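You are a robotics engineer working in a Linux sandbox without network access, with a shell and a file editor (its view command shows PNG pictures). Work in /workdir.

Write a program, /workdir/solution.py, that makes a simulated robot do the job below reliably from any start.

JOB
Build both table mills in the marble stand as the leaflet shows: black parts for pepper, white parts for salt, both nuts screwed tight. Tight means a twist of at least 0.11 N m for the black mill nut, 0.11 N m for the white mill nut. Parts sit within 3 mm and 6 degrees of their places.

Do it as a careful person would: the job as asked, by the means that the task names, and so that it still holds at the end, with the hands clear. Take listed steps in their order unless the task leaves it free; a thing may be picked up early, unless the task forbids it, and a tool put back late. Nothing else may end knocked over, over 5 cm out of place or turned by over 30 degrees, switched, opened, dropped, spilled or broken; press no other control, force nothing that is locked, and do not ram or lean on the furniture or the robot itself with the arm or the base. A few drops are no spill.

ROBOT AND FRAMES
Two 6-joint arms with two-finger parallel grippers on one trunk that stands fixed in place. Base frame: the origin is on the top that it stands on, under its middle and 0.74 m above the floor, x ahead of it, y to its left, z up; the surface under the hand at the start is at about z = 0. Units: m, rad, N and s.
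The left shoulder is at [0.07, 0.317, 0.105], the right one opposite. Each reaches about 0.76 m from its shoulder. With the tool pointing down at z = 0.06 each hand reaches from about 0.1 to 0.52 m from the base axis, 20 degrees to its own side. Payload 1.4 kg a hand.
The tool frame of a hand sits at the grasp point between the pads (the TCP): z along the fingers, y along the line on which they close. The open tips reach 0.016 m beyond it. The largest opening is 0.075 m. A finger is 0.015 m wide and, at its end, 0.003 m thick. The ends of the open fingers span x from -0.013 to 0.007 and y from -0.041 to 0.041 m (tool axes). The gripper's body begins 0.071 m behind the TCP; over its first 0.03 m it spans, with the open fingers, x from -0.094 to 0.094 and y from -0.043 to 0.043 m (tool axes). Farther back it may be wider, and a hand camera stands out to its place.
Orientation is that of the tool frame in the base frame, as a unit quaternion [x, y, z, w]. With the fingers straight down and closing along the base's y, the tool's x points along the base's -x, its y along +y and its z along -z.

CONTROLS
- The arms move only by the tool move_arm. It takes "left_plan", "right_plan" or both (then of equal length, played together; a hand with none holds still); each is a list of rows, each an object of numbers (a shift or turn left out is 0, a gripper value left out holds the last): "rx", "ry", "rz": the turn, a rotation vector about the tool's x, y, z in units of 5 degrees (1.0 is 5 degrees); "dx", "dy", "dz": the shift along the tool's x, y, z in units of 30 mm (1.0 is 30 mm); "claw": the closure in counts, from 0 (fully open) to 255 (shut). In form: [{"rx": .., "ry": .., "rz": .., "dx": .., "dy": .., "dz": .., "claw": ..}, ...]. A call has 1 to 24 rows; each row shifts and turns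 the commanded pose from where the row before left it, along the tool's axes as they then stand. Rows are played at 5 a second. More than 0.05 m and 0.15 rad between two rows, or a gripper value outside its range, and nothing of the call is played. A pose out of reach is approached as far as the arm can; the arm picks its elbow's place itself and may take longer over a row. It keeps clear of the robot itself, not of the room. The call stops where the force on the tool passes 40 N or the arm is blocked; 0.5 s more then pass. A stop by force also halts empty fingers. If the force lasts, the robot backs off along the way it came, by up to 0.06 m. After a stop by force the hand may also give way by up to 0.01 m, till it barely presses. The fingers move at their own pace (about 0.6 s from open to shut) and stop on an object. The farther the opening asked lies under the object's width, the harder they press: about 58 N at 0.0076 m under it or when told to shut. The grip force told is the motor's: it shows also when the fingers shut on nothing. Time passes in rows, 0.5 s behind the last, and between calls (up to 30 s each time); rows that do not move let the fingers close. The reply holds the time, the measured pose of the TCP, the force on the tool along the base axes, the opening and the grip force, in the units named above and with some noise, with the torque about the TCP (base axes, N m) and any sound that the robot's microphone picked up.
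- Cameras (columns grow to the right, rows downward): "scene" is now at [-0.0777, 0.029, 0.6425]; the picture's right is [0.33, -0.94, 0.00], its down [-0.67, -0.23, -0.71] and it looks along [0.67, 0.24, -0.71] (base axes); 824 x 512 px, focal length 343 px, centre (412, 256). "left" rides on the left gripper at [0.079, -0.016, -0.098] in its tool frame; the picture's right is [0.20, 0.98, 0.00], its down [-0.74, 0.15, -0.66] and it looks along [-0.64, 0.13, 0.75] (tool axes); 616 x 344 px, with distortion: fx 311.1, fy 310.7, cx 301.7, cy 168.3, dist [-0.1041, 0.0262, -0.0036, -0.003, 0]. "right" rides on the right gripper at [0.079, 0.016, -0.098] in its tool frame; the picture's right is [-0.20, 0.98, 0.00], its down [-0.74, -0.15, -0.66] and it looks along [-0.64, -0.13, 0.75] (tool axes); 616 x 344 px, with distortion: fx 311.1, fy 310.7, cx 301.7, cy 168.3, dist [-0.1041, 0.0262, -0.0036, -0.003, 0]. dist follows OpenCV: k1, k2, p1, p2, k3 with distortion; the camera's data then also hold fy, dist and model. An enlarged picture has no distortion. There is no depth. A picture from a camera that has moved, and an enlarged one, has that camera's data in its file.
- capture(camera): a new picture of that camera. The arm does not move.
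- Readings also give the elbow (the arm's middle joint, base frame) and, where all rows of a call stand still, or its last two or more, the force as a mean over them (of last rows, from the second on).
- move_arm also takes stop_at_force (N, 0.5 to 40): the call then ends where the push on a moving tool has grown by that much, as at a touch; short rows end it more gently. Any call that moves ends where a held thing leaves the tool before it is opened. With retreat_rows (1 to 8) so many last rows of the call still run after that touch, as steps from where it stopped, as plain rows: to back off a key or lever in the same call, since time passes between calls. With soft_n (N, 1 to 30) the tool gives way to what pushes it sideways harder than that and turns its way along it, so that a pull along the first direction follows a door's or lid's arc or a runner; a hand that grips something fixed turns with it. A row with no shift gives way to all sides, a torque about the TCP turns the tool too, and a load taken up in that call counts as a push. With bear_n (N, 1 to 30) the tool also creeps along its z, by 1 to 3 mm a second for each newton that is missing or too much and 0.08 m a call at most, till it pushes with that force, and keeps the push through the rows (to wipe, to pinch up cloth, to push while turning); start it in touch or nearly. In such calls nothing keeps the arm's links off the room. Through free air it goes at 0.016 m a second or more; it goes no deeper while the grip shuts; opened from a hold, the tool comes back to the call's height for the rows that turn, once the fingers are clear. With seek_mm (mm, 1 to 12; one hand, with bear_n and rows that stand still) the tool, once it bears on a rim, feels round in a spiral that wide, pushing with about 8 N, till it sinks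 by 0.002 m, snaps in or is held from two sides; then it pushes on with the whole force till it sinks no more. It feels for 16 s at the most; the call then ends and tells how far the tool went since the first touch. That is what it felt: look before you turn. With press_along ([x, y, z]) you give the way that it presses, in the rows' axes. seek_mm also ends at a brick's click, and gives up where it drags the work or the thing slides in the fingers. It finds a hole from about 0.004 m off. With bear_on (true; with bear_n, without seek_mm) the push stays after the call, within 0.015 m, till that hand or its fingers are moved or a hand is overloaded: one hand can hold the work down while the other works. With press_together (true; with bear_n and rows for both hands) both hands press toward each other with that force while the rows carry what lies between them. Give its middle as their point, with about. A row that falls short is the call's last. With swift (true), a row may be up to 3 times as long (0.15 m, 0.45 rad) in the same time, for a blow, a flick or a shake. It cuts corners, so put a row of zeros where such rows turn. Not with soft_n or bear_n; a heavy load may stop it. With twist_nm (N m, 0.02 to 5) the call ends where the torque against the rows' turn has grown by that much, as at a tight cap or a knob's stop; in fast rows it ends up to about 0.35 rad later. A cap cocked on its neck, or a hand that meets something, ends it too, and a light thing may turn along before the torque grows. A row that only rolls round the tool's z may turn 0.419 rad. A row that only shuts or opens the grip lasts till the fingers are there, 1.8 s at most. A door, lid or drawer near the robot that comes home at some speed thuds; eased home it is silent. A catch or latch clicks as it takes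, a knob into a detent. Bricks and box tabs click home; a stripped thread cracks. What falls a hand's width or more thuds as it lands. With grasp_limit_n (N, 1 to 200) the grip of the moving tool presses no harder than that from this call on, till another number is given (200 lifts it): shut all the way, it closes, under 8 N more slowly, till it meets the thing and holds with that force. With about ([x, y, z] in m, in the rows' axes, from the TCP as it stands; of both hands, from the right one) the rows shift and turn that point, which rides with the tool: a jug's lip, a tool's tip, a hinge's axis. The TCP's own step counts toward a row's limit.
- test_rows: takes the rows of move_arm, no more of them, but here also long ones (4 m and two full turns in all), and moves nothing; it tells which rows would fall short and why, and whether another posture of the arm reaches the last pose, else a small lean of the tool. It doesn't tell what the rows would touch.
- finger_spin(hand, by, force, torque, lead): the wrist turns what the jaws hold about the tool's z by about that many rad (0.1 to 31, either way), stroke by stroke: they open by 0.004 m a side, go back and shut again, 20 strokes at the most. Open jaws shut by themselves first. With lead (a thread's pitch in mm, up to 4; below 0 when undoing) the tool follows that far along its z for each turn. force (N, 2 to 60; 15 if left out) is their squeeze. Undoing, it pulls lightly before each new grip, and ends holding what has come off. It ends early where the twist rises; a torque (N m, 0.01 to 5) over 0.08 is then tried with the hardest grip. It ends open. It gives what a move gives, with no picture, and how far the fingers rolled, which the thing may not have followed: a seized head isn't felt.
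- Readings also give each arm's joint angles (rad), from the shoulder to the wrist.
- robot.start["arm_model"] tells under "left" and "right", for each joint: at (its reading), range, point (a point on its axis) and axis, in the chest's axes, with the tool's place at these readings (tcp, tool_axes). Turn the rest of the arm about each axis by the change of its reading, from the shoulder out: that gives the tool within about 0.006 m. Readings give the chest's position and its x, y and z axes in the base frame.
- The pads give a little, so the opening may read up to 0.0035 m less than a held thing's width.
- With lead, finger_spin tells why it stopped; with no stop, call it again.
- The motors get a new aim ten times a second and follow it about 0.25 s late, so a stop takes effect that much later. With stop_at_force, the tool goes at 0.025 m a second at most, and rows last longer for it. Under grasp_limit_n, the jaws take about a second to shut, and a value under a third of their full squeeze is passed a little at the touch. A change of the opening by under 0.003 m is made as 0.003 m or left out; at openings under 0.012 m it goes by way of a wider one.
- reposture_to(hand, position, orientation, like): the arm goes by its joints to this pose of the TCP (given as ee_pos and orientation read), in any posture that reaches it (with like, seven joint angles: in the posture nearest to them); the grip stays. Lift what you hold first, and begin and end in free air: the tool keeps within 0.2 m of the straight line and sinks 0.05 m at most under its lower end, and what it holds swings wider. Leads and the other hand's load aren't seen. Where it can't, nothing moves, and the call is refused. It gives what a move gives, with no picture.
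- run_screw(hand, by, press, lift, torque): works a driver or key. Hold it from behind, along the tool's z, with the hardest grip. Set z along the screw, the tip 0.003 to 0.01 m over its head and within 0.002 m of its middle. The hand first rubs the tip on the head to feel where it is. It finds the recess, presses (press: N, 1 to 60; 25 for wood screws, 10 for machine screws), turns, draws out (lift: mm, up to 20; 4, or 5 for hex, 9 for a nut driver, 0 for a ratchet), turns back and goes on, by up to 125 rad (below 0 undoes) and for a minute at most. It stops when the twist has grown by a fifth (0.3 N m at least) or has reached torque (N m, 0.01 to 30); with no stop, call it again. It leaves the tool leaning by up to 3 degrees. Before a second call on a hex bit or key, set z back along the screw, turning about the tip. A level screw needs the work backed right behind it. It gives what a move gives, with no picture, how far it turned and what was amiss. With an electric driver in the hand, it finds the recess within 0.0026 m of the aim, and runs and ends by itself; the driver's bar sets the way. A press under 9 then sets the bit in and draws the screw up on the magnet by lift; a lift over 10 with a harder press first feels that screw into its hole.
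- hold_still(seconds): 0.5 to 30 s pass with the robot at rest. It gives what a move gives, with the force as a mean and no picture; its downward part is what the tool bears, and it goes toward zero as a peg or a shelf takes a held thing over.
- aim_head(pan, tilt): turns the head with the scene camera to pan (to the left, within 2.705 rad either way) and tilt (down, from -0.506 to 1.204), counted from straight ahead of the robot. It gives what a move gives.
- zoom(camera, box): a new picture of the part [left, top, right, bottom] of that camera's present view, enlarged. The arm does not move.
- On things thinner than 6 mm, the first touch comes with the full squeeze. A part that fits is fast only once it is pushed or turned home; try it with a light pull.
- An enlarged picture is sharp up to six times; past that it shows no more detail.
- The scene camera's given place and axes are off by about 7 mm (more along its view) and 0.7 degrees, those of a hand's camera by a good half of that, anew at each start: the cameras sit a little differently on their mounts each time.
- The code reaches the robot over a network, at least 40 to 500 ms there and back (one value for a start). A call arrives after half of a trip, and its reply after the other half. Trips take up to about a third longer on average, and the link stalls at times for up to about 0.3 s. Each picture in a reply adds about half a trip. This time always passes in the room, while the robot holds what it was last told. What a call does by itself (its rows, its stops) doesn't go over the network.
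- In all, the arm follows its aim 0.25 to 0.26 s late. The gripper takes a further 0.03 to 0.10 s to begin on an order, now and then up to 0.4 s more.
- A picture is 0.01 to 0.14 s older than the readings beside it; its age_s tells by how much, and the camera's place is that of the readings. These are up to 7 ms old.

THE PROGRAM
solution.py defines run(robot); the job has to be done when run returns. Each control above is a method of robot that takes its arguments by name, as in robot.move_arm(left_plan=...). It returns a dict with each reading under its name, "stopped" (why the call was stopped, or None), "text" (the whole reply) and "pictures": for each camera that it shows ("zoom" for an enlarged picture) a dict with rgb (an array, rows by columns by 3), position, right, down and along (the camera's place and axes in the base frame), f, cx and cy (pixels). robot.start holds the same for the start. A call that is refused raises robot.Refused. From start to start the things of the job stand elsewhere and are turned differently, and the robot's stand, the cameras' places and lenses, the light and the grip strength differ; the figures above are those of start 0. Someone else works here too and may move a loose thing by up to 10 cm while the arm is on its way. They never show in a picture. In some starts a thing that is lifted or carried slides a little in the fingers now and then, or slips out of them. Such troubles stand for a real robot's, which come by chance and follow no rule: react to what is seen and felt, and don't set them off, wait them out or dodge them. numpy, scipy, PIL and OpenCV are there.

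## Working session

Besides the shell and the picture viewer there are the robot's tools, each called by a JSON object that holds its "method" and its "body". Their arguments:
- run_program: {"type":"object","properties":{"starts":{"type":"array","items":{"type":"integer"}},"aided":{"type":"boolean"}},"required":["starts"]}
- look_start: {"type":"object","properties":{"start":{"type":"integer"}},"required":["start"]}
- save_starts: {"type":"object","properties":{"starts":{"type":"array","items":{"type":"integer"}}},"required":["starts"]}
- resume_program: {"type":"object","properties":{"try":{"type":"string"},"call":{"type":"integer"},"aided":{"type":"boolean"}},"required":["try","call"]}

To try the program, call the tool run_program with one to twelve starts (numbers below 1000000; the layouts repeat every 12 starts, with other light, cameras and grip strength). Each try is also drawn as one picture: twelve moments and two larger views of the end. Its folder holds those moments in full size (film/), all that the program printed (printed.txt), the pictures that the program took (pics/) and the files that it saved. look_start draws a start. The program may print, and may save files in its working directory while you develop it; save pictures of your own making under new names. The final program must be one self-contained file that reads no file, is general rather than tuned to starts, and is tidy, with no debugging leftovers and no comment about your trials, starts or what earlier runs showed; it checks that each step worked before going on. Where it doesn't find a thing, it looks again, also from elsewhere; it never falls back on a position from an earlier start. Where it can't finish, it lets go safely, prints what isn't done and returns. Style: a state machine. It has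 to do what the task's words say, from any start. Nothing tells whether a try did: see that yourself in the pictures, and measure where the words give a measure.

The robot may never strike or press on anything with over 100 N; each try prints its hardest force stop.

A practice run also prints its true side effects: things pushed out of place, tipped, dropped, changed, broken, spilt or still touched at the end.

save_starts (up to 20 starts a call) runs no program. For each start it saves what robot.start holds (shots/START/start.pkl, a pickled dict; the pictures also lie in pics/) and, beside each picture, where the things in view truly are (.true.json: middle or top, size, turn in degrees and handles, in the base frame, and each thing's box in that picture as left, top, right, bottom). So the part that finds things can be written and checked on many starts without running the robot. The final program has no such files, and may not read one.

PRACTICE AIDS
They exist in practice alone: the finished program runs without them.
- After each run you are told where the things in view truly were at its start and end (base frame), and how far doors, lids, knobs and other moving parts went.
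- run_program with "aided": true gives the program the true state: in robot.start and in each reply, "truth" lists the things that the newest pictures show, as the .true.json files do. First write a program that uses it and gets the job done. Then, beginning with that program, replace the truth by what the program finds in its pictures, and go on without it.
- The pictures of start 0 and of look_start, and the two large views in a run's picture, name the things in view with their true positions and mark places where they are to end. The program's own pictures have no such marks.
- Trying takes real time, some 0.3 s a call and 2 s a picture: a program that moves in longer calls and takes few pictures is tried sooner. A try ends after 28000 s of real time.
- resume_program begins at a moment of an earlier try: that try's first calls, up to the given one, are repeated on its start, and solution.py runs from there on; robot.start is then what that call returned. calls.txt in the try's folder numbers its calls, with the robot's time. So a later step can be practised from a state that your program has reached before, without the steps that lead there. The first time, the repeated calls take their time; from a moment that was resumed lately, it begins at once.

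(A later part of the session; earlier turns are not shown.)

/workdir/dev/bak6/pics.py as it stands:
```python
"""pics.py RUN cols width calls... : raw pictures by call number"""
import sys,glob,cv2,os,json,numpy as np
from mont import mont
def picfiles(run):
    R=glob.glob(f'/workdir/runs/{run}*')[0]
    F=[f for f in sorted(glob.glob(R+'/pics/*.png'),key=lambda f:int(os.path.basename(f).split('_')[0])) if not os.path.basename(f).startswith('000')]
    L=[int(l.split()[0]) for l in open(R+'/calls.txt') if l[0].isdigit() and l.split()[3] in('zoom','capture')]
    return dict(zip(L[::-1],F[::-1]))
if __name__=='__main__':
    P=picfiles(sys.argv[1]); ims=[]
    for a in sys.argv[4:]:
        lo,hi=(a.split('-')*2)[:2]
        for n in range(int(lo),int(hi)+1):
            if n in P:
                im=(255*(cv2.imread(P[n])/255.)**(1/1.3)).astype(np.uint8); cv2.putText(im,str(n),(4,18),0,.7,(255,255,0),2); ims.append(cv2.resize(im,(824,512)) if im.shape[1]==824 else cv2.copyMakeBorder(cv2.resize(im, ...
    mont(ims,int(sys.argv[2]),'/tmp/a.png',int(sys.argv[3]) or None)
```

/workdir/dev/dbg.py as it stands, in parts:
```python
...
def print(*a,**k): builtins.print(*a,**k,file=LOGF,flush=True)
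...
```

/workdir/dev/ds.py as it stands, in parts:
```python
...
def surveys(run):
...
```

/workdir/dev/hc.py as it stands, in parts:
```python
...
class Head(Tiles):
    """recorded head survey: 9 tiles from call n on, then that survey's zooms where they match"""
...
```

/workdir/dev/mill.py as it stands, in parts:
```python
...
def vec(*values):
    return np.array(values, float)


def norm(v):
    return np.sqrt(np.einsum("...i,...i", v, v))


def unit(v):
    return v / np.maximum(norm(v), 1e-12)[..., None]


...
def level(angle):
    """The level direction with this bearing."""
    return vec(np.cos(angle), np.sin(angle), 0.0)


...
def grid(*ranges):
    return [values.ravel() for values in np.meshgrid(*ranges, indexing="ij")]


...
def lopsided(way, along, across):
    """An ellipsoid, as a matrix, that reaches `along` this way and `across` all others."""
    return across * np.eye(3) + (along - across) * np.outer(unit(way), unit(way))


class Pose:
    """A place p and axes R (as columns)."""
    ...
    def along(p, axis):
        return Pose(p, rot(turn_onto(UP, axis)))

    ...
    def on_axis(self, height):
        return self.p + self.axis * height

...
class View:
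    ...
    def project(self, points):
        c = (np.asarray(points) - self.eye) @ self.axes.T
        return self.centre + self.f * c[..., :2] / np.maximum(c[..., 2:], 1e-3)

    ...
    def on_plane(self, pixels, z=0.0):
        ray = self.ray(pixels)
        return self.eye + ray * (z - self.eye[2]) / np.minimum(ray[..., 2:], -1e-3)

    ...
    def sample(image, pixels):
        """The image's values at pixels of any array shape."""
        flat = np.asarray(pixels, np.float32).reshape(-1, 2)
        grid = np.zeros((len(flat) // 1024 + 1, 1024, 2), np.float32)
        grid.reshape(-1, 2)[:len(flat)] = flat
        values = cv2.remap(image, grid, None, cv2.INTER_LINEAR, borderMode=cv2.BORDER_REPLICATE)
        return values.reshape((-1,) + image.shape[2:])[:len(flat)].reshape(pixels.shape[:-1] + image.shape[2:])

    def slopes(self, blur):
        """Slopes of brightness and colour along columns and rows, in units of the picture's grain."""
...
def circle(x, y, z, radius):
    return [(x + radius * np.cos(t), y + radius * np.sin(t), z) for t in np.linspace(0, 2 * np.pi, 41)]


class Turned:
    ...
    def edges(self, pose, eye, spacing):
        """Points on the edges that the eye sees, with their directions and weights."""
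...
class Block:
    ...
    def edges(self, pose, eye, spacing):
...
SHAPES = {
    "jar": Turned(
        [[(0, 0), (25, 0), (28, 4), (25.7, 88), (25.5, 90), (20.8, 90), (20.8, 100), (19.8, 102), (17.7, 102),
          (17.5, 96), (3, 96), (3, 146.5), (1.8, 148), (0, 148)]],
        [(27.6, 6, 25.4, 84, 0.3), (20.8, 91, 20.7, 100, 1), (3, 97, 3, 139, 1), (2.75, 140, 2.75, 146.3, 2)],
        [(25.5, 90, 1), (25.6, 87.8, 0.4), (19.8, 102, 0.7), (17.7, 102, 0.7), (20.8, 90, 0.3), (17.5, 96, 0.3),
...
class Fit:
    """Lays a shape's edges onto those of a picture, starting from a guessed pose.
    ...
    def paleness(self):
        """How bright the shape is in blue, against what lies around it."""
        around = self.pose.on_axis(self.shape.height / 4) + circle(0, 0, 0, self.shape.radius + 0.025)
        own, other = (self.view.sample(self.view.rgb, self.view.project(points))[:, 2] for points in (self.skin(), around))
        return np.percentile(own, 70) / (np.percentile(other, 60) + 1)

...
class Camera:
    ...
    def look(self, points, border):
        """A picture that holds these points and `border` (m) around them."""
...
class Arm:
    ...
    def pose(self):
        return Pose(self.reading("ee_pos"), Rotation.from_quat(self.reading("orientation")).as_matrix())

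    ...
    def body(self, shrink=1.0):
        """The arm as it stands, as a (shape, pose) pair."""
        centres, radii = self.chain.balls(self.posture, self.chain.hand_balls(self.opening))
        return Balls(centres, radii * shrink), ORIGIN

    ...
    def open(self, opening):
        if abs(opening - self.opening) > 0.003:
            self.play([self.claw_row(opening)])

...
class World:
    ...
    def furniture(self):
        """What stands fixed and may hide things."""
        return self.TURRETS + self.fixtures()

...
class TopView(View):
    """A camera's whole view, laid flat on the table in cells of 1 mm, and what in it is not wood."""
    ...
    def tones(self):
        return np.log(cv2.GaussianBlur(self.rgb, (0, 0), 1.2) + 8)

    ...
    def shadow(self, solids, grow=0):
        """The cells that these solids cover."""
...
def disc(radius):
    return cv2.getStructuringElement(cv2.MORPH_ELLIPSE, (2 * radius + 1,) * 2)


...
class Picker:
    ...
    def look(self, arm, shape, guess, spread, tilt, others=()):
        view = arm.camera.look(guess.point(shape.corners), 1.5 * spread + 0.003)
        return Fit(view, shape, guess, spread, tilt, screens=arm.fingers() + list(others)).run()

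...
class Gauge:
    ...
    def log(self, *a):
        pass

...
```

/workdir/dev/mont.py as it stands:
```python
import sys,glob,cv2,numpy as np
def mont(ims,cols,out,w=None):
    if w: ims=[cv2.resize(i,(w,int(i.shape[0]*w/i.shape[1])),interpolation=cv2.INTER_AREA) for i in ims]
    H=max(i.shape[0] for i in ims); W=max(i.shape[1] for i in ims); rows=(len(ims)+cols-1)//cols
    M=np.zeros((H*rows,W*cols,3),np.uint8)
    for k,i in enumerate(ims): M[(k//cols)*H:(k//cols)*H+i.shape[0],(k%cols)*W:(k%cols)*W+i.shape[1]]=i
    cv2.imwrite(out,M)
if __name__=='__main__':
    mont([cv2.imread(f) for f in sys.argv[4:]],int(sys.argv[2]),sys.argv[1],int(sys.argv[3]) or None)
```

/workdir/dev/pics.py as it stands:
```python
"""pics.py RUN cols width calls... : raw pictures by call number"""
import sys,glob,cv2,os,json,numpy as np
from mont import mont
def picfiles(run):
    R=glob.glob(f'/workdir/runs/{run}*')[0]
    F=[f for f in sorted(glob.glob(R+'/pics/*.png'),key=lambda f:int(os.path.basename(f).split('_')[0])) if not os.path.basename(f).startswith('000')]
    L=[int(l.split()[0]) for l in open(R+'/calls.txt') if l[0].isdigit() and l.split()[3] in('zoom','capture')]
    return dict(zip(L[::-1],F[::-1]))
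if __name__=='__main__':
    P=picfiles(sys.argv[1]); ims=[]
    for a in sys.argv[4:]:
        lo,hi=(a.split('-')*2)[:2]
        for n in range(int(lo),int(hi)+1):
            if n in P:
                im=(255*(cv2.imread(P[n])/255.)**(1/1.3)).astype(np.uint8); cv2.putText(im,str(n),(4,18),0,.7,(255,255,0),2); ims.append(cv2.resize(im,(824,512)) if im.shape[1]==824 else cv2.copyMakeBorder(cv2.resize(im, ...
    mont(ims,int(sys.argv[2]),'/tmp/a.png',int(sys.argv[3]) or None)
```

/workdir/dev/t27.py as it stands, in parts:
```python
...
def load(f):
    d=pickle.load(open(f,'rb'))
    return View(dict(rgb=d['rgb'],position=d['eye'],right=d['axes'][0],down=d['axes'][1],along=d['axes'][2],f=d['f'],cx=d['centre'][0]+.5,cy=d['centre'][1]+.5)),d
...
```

View /tmp/a.png

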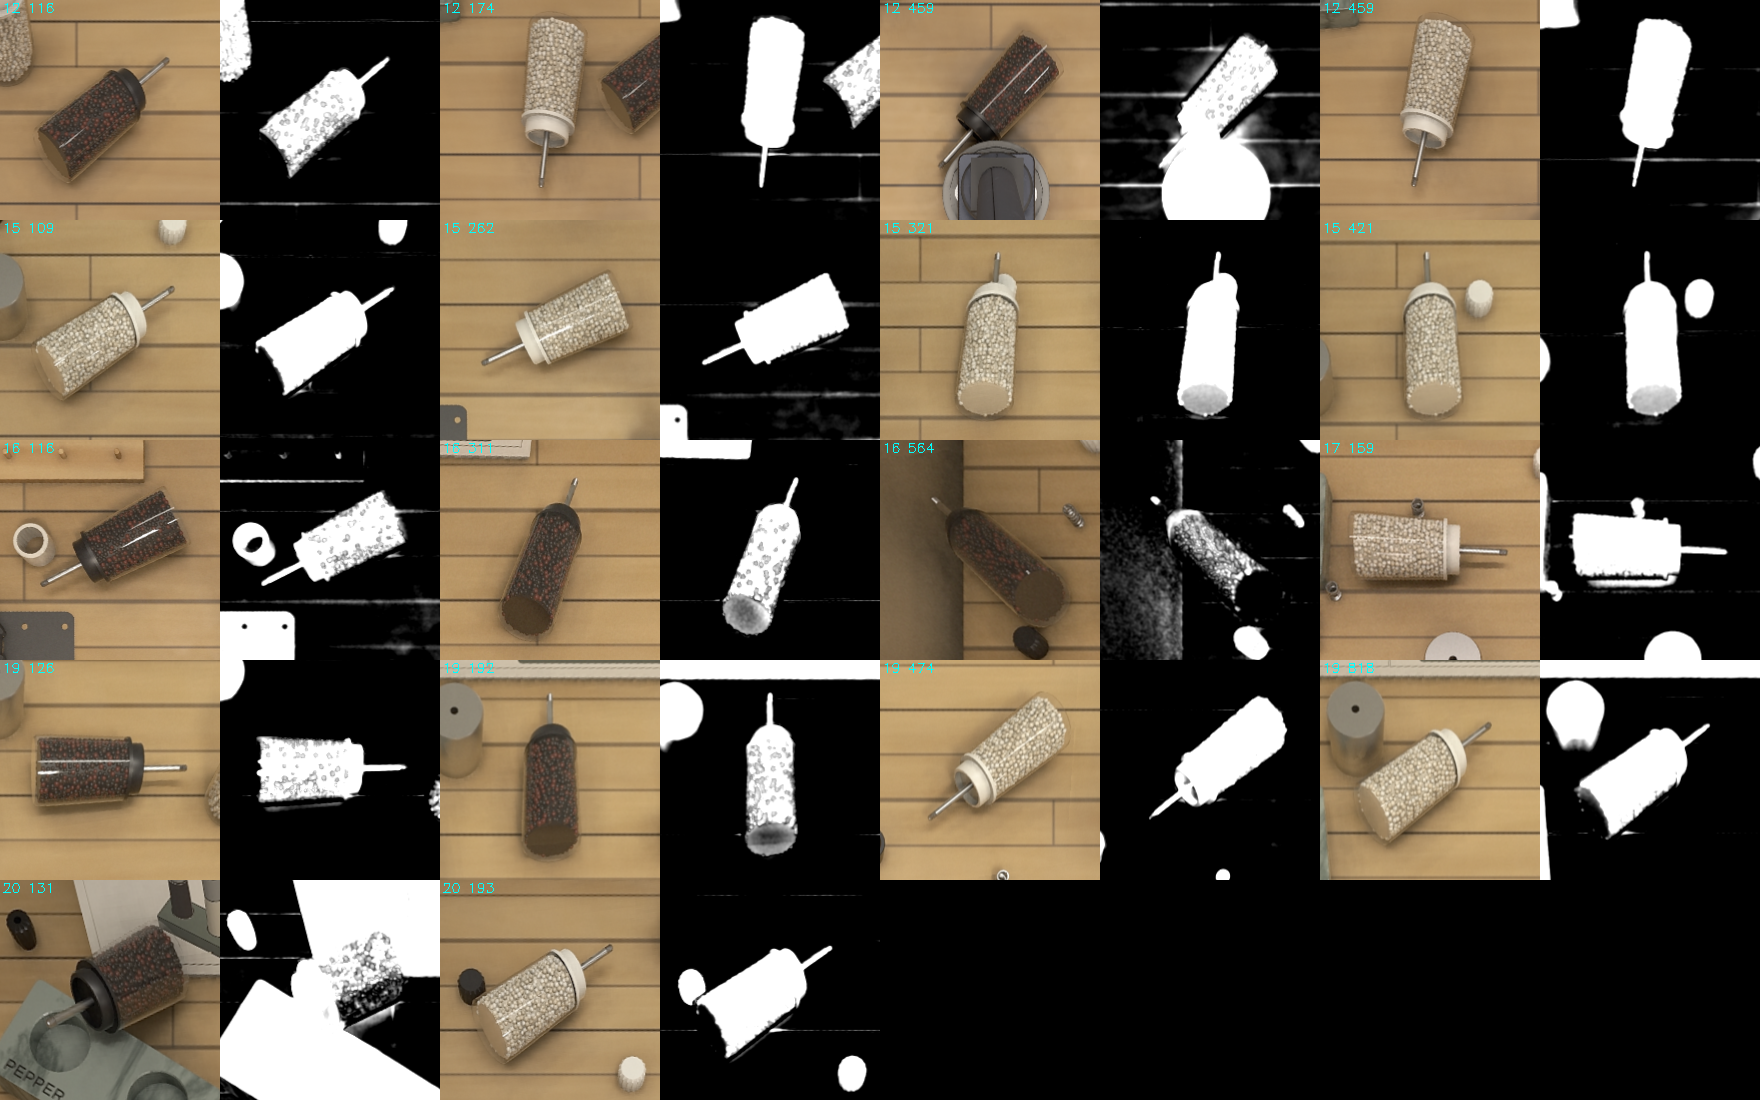

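```bash
cd /workdir/dev; cat > t37.py <<'E'
"""cache top views"""
from hc import *
from ds import surveys
D=[]; seen=[]
for run in [f'030_start{s}' for s in(12,15,16,17,19,20)]:
    for _,n,snap,T in surveys(run):
        job=pickle.load(open(f'../runs/{run}/snap/{snap}.pkl','rb'))
        T=[b for a,b,c in T if c>30]+[t.middle for t in job.world.loose if t.kind=='jar' and t.lying]
        new=[b for b in T if not any(r==run and norm(b-o)<.01 for r,o in seen)]
        if not new: continue
        seen+=[(run,b) for b in new]; D.append((run,n,snap,T,new))
pickle.dump(D,open('/tmp/jars.pkl','wb')); print(len(D))
E
python t37.py; cp /tmp/jars.pkl jars.pkl; cat > t38.py <<'E'
from hc import *
from mont import mont
def grain(top):
    gx,gy=top.slopes(1.0)
    xx,yy,xy=(cv2.GaussianBlur((a*b).sum(axis=2),(0,0),3) for a,b in((gx,gx),(gy,gy),(gx,gy)))
    return np.sqrt(np.maximum((xx+yy)/2-np.hypot((xx-yy)/2,xy),0))
ims=[]; full=[]
for run,n,snap,T,new in pickle.load(open('jars.pkl','rb')):
    job=pickle.load(open(f'../runs/{run}/snap/{snap}.pkl','rb')); top=TopView(Head(run,n,job.crew.head.error),3)
    g=grain(top); base=np.median(g[top.seen&(top.foreign<.1)]); 
    for b in new:
        c=tuple(map(float,top.project(b))); f=cv2.getRectSubPix(np.float32(g/base),(220,220),c)
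        print(run,n,round(base,2),np.percentile(f[95:125,95:125],[5,50]).round(1),np.percentile((g/base)[top.seen&(top.foreign<.1)],[90,99]).round(1))
        ims.append(np.dstack([np.uint8(np.clip(np.log2(f+1e-3)*70,0,255))]*3))
    if (run,n) in(('030_start16',564),('030_start20',193)): full.append(np.dstack([np.uint8(np.clip(np.log2(g/base+1e-3)*70,0,255))]*3))
mont(ims,8,'/tmp/b.png',None); b=cv2.imread('/tmp/b.png'); mont(full,2,'/tmp/c.png',880); cv2.imwrite('/tmp/a.png',np.vstack([b,cv2.imread('/tmp/c.png')]))
E
python t38.py
```

```text
17
030_start12 116 0.87 [ 9.7 12.5] [ 4.1 16.8]
030_start12 174 0.88 [ 6.7 23. ] [ 4.1 16.8]
030_start12 459 0.87 [ 8.3 10.4] [ 4.1 16.9]
030_start12 459 0.87 [ 7.7 26.5] [ 4.1 16.9]
030_start15 109 0.94 [16.6 19.1] [ 2.6 11.5]
030_start15 262 0.94 [14.1 18. ] [ 2.6 11.6]
030_start15 321 0.95 [14.7 17.9] [ 2.6 11.6]
030_start15 421 0.95 [15.7 19.1] [ 2.6 11.7]
030_start16 116 1.19 [4.9 7.8] [2.3 9.4]
030_start16 311 1.21 [4.4 5.8] [2.1 9.2]
030_start16 564 1.19 [2.6 3.8] [2.1 9.3]
030_start17 159 1.38 [7.4 9.8] [1.8 7.2]
030_start19 126 0.91 [ 8.6 11.5] [ 2.9 14.5]
030_start19 192 0.92 [ 8.  10.2] [ 2.9 14.4]
030_start19 474 0.92 [ 6.5 23.4] [ 2.8 14.2]
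030_start19 818 0.91 [18.  21.8] [ 2.9 14.4]
030_start20 131 0.86 [3.2 7.8] [ 3.2 16.4]
030_start20 193 0.86 [24.9 31.6] [ 3.3 16.5]
```

View /tmp/a.png

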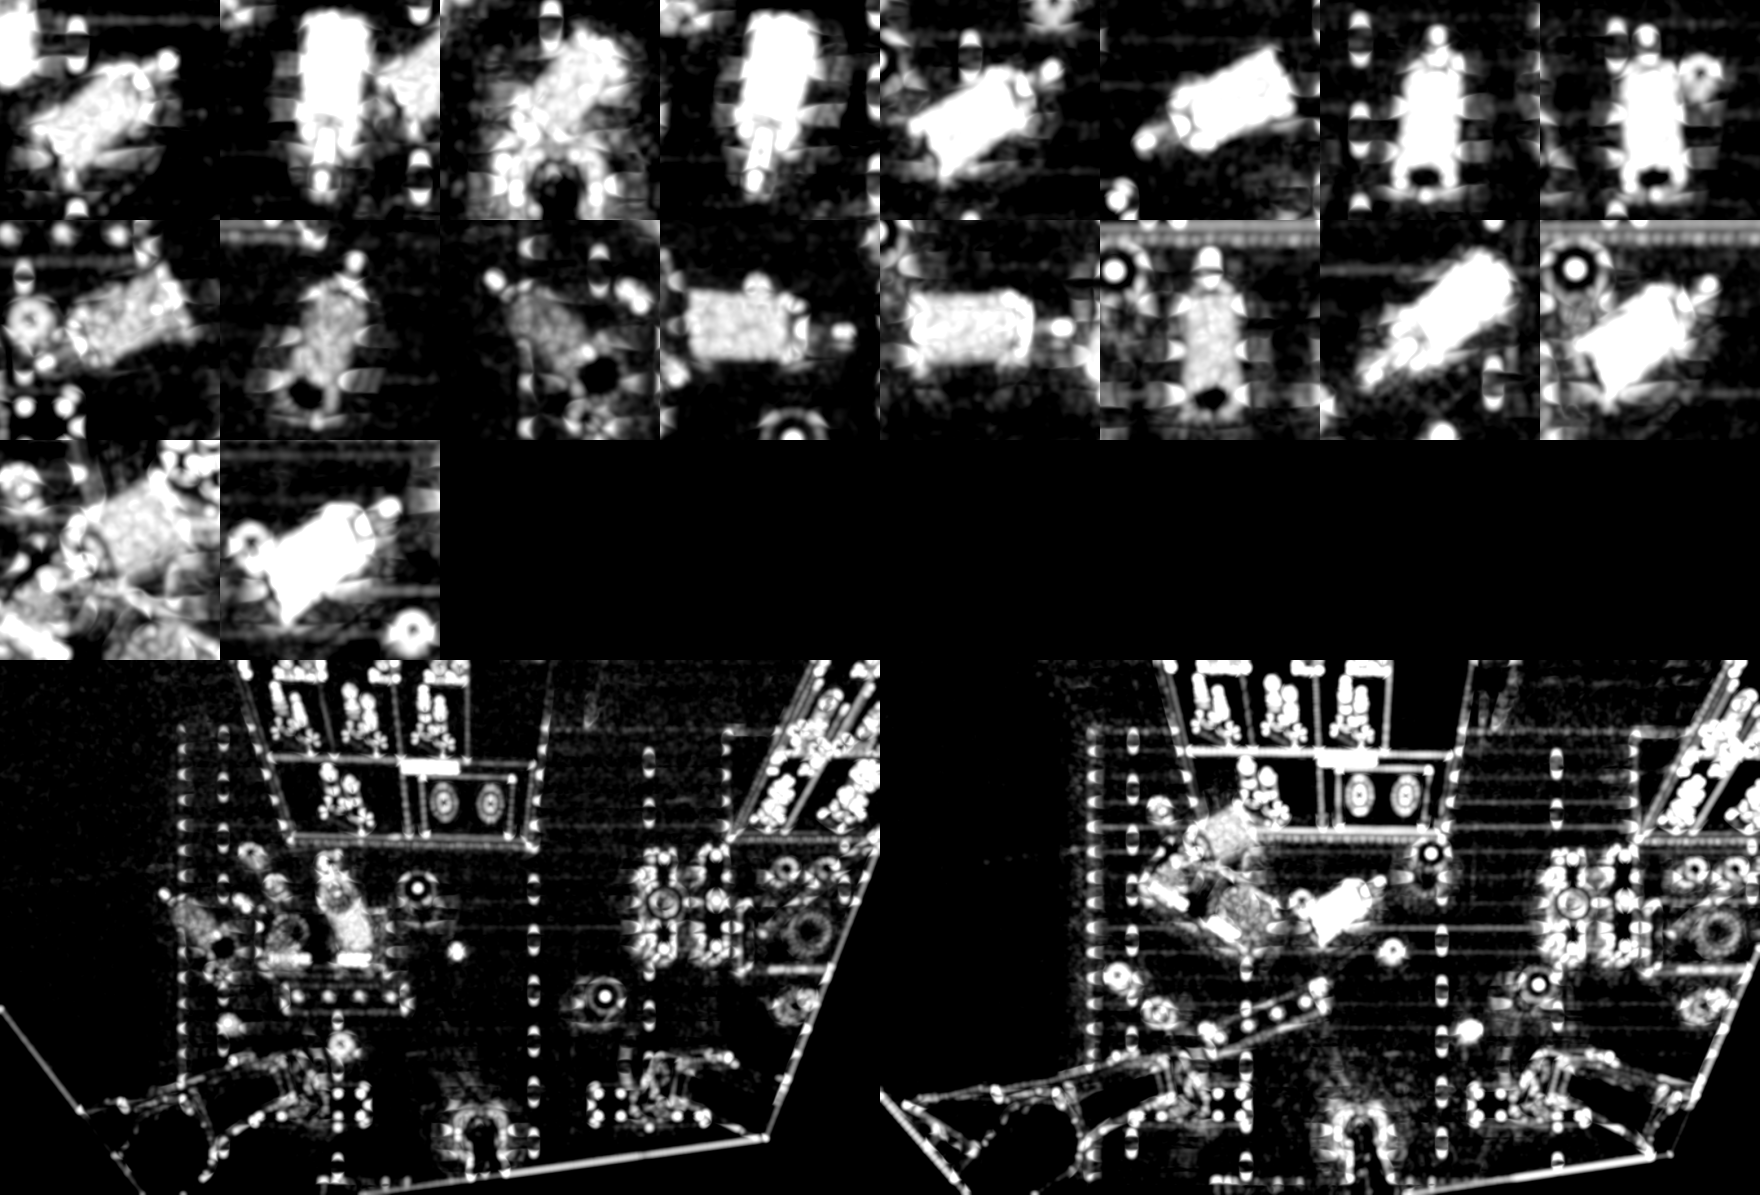

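```bash
cd /workdir/dev; cat ed.py; mkdir -p bak7; cp p*.py bak7/; cat > t39.py <<'E'
from hc import *
from mont import mont
import time
def speckle(top):
    gx,gy=top.slopes(1.0)
    xx,yy,xy=(cv2.GaussianBlur((a*b).sum(axis=2),(0,0),3) for a,b in((gx,gx),(gy,gy),(gx,gy)))
    least=np.maximum((xx+yy)/2-np.hypot((xx-yy)/2,xy),1e-6)
    return np.log(np.maximum(least/np.median(least[top.seen&(top.foreign<.1)]),1))/2
def guesses(top,sp,cell,floor):
    shape=SHAPES['jar']; centre=top.on_plane(cell,floor+shape.radius)
    shifts=np.stack(grid(*[np.arange(-36.,37,3)]*2),axis=1)
    full=np.median(top.sample(sp,cell+shifts/4))
    out=[]
    for angle in np.arange(0,2*np.pi,np.pi/36):
        axis=level(angle); side=unit(np.cross(axis,top.eye-centre)); back=np.cross(side,axis)
        inside=[axis*z+0.023*(back*np.cos(a)+side*np.sin(a)) for z in np.linspace(-.034,.034,6) for a in(-.9,0,.9)]
        outside=[axis*z+side*.034*s for z in np.linspace(-.034,.034,5) for s in(-1,1)]+[-axis*.055+0.023*(back*np.cos(a)+side*np.sin(a)) for a in(-.6,-.2,.2,.6)]
        a,b=(np.minimum(top.sample(sp,top.project(centre+P)+shifts[:,None])/full,1).mean(axis=1) for P in(inside,outside))
        k=np.argmax(a-.6*b)
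        out.append(((a-.6*b)[k],a[k],b[k],Pose.along(top.on_plane(cell+shifts[k],centre[2])-axis*.045,axis)))
    return out
ims=[]
for run,n,snap,T,new in pickle.load(open('jars.pkl','rb')):
    job=pickle.load(open(f'../runs/{run}/snap/{snap}.pkl','rb')); cam=Head(run,n,job.crew.head.error); top=TopView(cam,3); w=job.world
    first=np.load(f'../runs/{run}/snap/first.npy').astype(np.float32); t0=time.time()
    sp=speckle(top); change=np.clip((norm(top.tones()-first)-.25)/.35,0,1)
    arms=[a.body(.85) for a in job.crew.arms]
    hidden=top.shadow([(s,p) for s,p in w.furniture()+arms if s.corners[:,2].max()>.03 and not any(s is r for r,_ in w.room)]+[(t.shape,t.pose) for t in w.loose if t.kind!='jar'])
    fresh=cv2.GaussianBlur(change,(0,0),4)>.25
    broad=cv2.GaussianBlur(cv2.erode(sp*(fresh&~hidden),disc(9)),(0,0),8)
    rows,cols=np.nonzero((broad==cv2.dilate(broad,np.ones((81,81))))&(broad>.3))
    print(run,n,[(round(float(broad[r,c]),2),int(min(norm((top.on_plane(vec(c,r),.028)-b)[:2]) for b in T)*1000)) for r,c in zip(rows,cols)])
    for r,c in zip(rows,cols):
        cell=vec(c,r); G=guesses(top,sp,cell,0.); best=max(g[0] for g in G)
        view=cam.look(top.on_plane(cell,.028),.12); F=[]
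        for s,a,b,g in sorted(G,key=lambda g:-g[0])[:16]:
            f=Fit(view,SHAPES['jar'],g,lopsided(g.p-view.eye,.003,.005),vec(.08,.08,.08),w.furniture()+arms).run(1); F.append((f.score+.5*s,s,a,b,f))
        F.sort(key=lambda e:-e[0]); _,s,a,b,f=F[0]; other=[e for e in F if e[4].pose.axis@f.pose.axis<.9]
        m=f.pose.on_axis(.074); d=min((m-b for b in T),key=norm)
        print(f'    reg {s:.2f} (best {best:.2f}) in {a:.2f} out {b:.2f} edge {f.score:.2f} sh{f.share:.2f} other {other[0][4].score if other else 0:.2f}/{other[0][1] if other else 0:.2f} off',d*1000,f.pose.axis,round(f.paleness(),2),round(time.time()-t0,1))
        im=(255*(view.rgb[...,::-1].clip(0,255)/255)**(1/1.3)).astype(np.uint8).copy()
        for p in view.project(f.edges(f.pose)[0]): cv2.circle(im,tuple(int(round(v)) for v in p),1,(0,255,0),-1)
        im=cv2.getRectSubPix(im,(360,360),tuple(map(float,view.project(m)))); cv2.putText(im,f'{run[9:]} {n} {f.score:.2f}',(2,16),0,.6,(255,255,0),2); ims.append(im)
mont(ims,7,'/tmp/a.png',260)
E
python t39.py
```

```text
def sub(f,a,b,n=1):
    f='/workdir/dev/'+f; s=open(f).read(); assert s.count(a)>=1,(f,a); open(f,'w').write(s.replace(a,b) if n==0 else s.replace(a,b,n))
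def between(f,a,b,new):
    f='/workdir/dev/'+f; s=open(f).read(); i=s.index(a); j=s.index(b,i) if b else len(s); open(f,'w').write(s[:i]+new+s[j:])
030_start12 116 [(2.2, 2)]
    reg 0.71 (best 0.72) in 0.92 out 0.36 edge 0.70 sh1.00 other 0.51/0.69 off [0.7 0.2 1.6] [ 0.6 -0.8 -0. ] 0.44 0.8
030_start12 174 [(2.2, 3), (2.97, 28)]
    reg 0.72 (best 0.73) in 0.92 out 0.34 edge 0.71 sh1.00 other 0.47/0.73 off [0.2 0.2 2.2] [ 0.6 -0.8 -0. ] 0.46 0.9
    reg 0.80 (best 0.80) in 0.95 out 0.25 edge 0.72 sh1.00 other 0.46/0.68 off [ 1.5  0.2 -1.1] [-1.   0.1 -0. ] 2.03 1.7
030_start12 459 [(2.98, 54), (2.19, 53)]
    reg 0.83 (best 0.83) in 0.98 out 0.26 edge 0.69 sh1.00 other 0.47/0.70 off [ 1.1  0.3 -1.2] [-1.   0.2 -0. ] 2.07 1.0
    reg 0.71 (best 0.72) in 0.94 out 0.37 edge 0.75 sh0.66 other 0.36/0.70 off [-0.5 -1.4  1.3] [-0.7  0.7 -0.1] 0.33 1.7
030_start15 109 [(2.71, 3)]
    reg 0.79 (best 0.79) in 0.98 out 0.30 edge 0.58 sh1.00 other 0.51/0.73 off [-0.3 -0.4  0. ] [ 0.6 -0.8 -0. ] 2.33 0.9
030_start15 262 [(2.53, 5)]
    reg 0.87 (best 0.88) in 0.97 out 0.17 edge 0.72 sh1.00 other 0.48/0.84 off [-1.1 -0.7  1.1] [-0.4  0.9 -0. ] 2.37 0.6
030_start15 321 [(2.38, 30)]
    reg 0.80 (best 0.80) in 0.97 out 0.28 edge 0.57 sh1.00 other 0.47/0.71 off [-0.8 -0.4  2.3] [ 1.  -0.1 -0. ] 2.07 0.6
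030_start15 421 [(2.55, 9)]
    reg 0.77 (best 0.77) in 0.94 out 0.29 edge 0.64 sh1.00 other 0.40/0.72 off [ 0.9 -0.6  0.4] [ 1.   0.1 -0. ] 1.97 0.7
030_start16 116 [(1.64, 21)]
    reg 0.79 (best 0.80) in 0.92 out 0.22 edge 0.60 sh1.00 other 0.39/0.77 off [-1.1 -0.7  3.4] [-0.4  0.9 -0. ] 0.44 0.6
030_start16 311 [(1.48, 10)]
    reg 0.73 (best 0.73) in 0.87 out 0.24 edge 0.72 sh1.00 other 0.35/0.66 off [ 0.7 -0.7 -0.9] [ 0.9 -0.3 -0. ] 0.47 0.6
030_start16 564 [(0.97, 12)]
    reg 0.68 (best 0.72) in 0.85 out 0.27 edge 0.62 sh0.87 other 0.41/0.68 off [-0.3  0.3  1. ] [ 0.7  0.7 -0. ] 0.51 0.9
030_start17 159 [(0.31, 174), (1.86, 39)]
    reg 0.66 (best 0.66) in 0.81 out 0.25 edge 0.30 sh0.20 other 0.31/0.60 off [214.2 -68.2   6.8] [ 1.  0. -0.] 0.69 0.9
    reg 0.82 (best 0.82) in 0.94 out 0.21 edge 0.78 sh1.00 other 0.48/0.80 off [ 2.2 -0.5  1.9] [-0. -1. -0.] 2.21 1.5
030_start19 126 [(2.2, 39)]
    reg 0.83 (best 0.83) in 0.94 out 0.18 edge 0.59 sh1.00 other 0.41/0.83 off [ 0.6 -0.2 -0.5] [ 0.1 -1.  -0. ] 0.51 0.9
030_start19 192 [(1.99, 16)]
    reg 0.75 (best 0.75) in 0.95 out 0.34 edge 0.70 sh1.00 other 0.32/0.67 off [ 1.1 -0.3 -1.7] [ 1. -0. -0.] 0.51 0.9
030_start19 474 [(2.89, 36)]
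    reg 0.82 (best 0.82) in 0.97 out 0.25 edge 0.67 sh1.00 other 0.55/0.73 off [ 1.1 -0.2 -1.6] [-0.6  0.8 -0. ] 1.73 1.0
030_start19 818 [(2.78, 1)]
    reg 0.77 (best 0.77) in 0.98 out 0.35 edge 0.57 sh1.00 other 0.52/0.73 off [-1.3 -0.1  1. ] [ 0.6 -0.8 -0. ] 2.21 0.9
030_start20 131 [(2.1, 55), (0.92, 250)]
    reg 0.70 (best 0.70) in 0.93 out 0.37 edge 0.46 sh0.86 other 0.42/0.65 off [ 24.4   5.2 -18.4] [-0.7  0.7  0.1] 0.36 0.9
    reg 0.55 (best 0.62) in 0.80 out 0.42 edge 0.35 sh0.82 other 0.32/0.57 off [  71.  -194.6  -21.9] [-0.1  1.   0. ] 1.99 1.5
030_start20 193 [(2.09, 54), (0.94, 121), (3.04, 35)]
    reg 0.69 (best 0.69) in 0.92 out 0.39 edge 0.45 sh0.86 other 0.42/0.63 off [ 24.    5.  -17.8] [-0.7  0.7  0.1] 0.41 0.9
    reg 0.57 (best 0.62) in 0.73 out 0.28 edge 0.33 sh0.31 other 0.33/0.54 off [149.1  -3.1  -6.9] [ 1.  -0.2  0. ] 0.99 1.5
    reg 0.77 (best 0.79) in 0.97 out 0.33 edge 0.57 sh1.00 other 0.49/0.79 off [ 0.3 -0.2 -1.3] [ 0.6 -0.8 -0. ] 2.4 2.2
```

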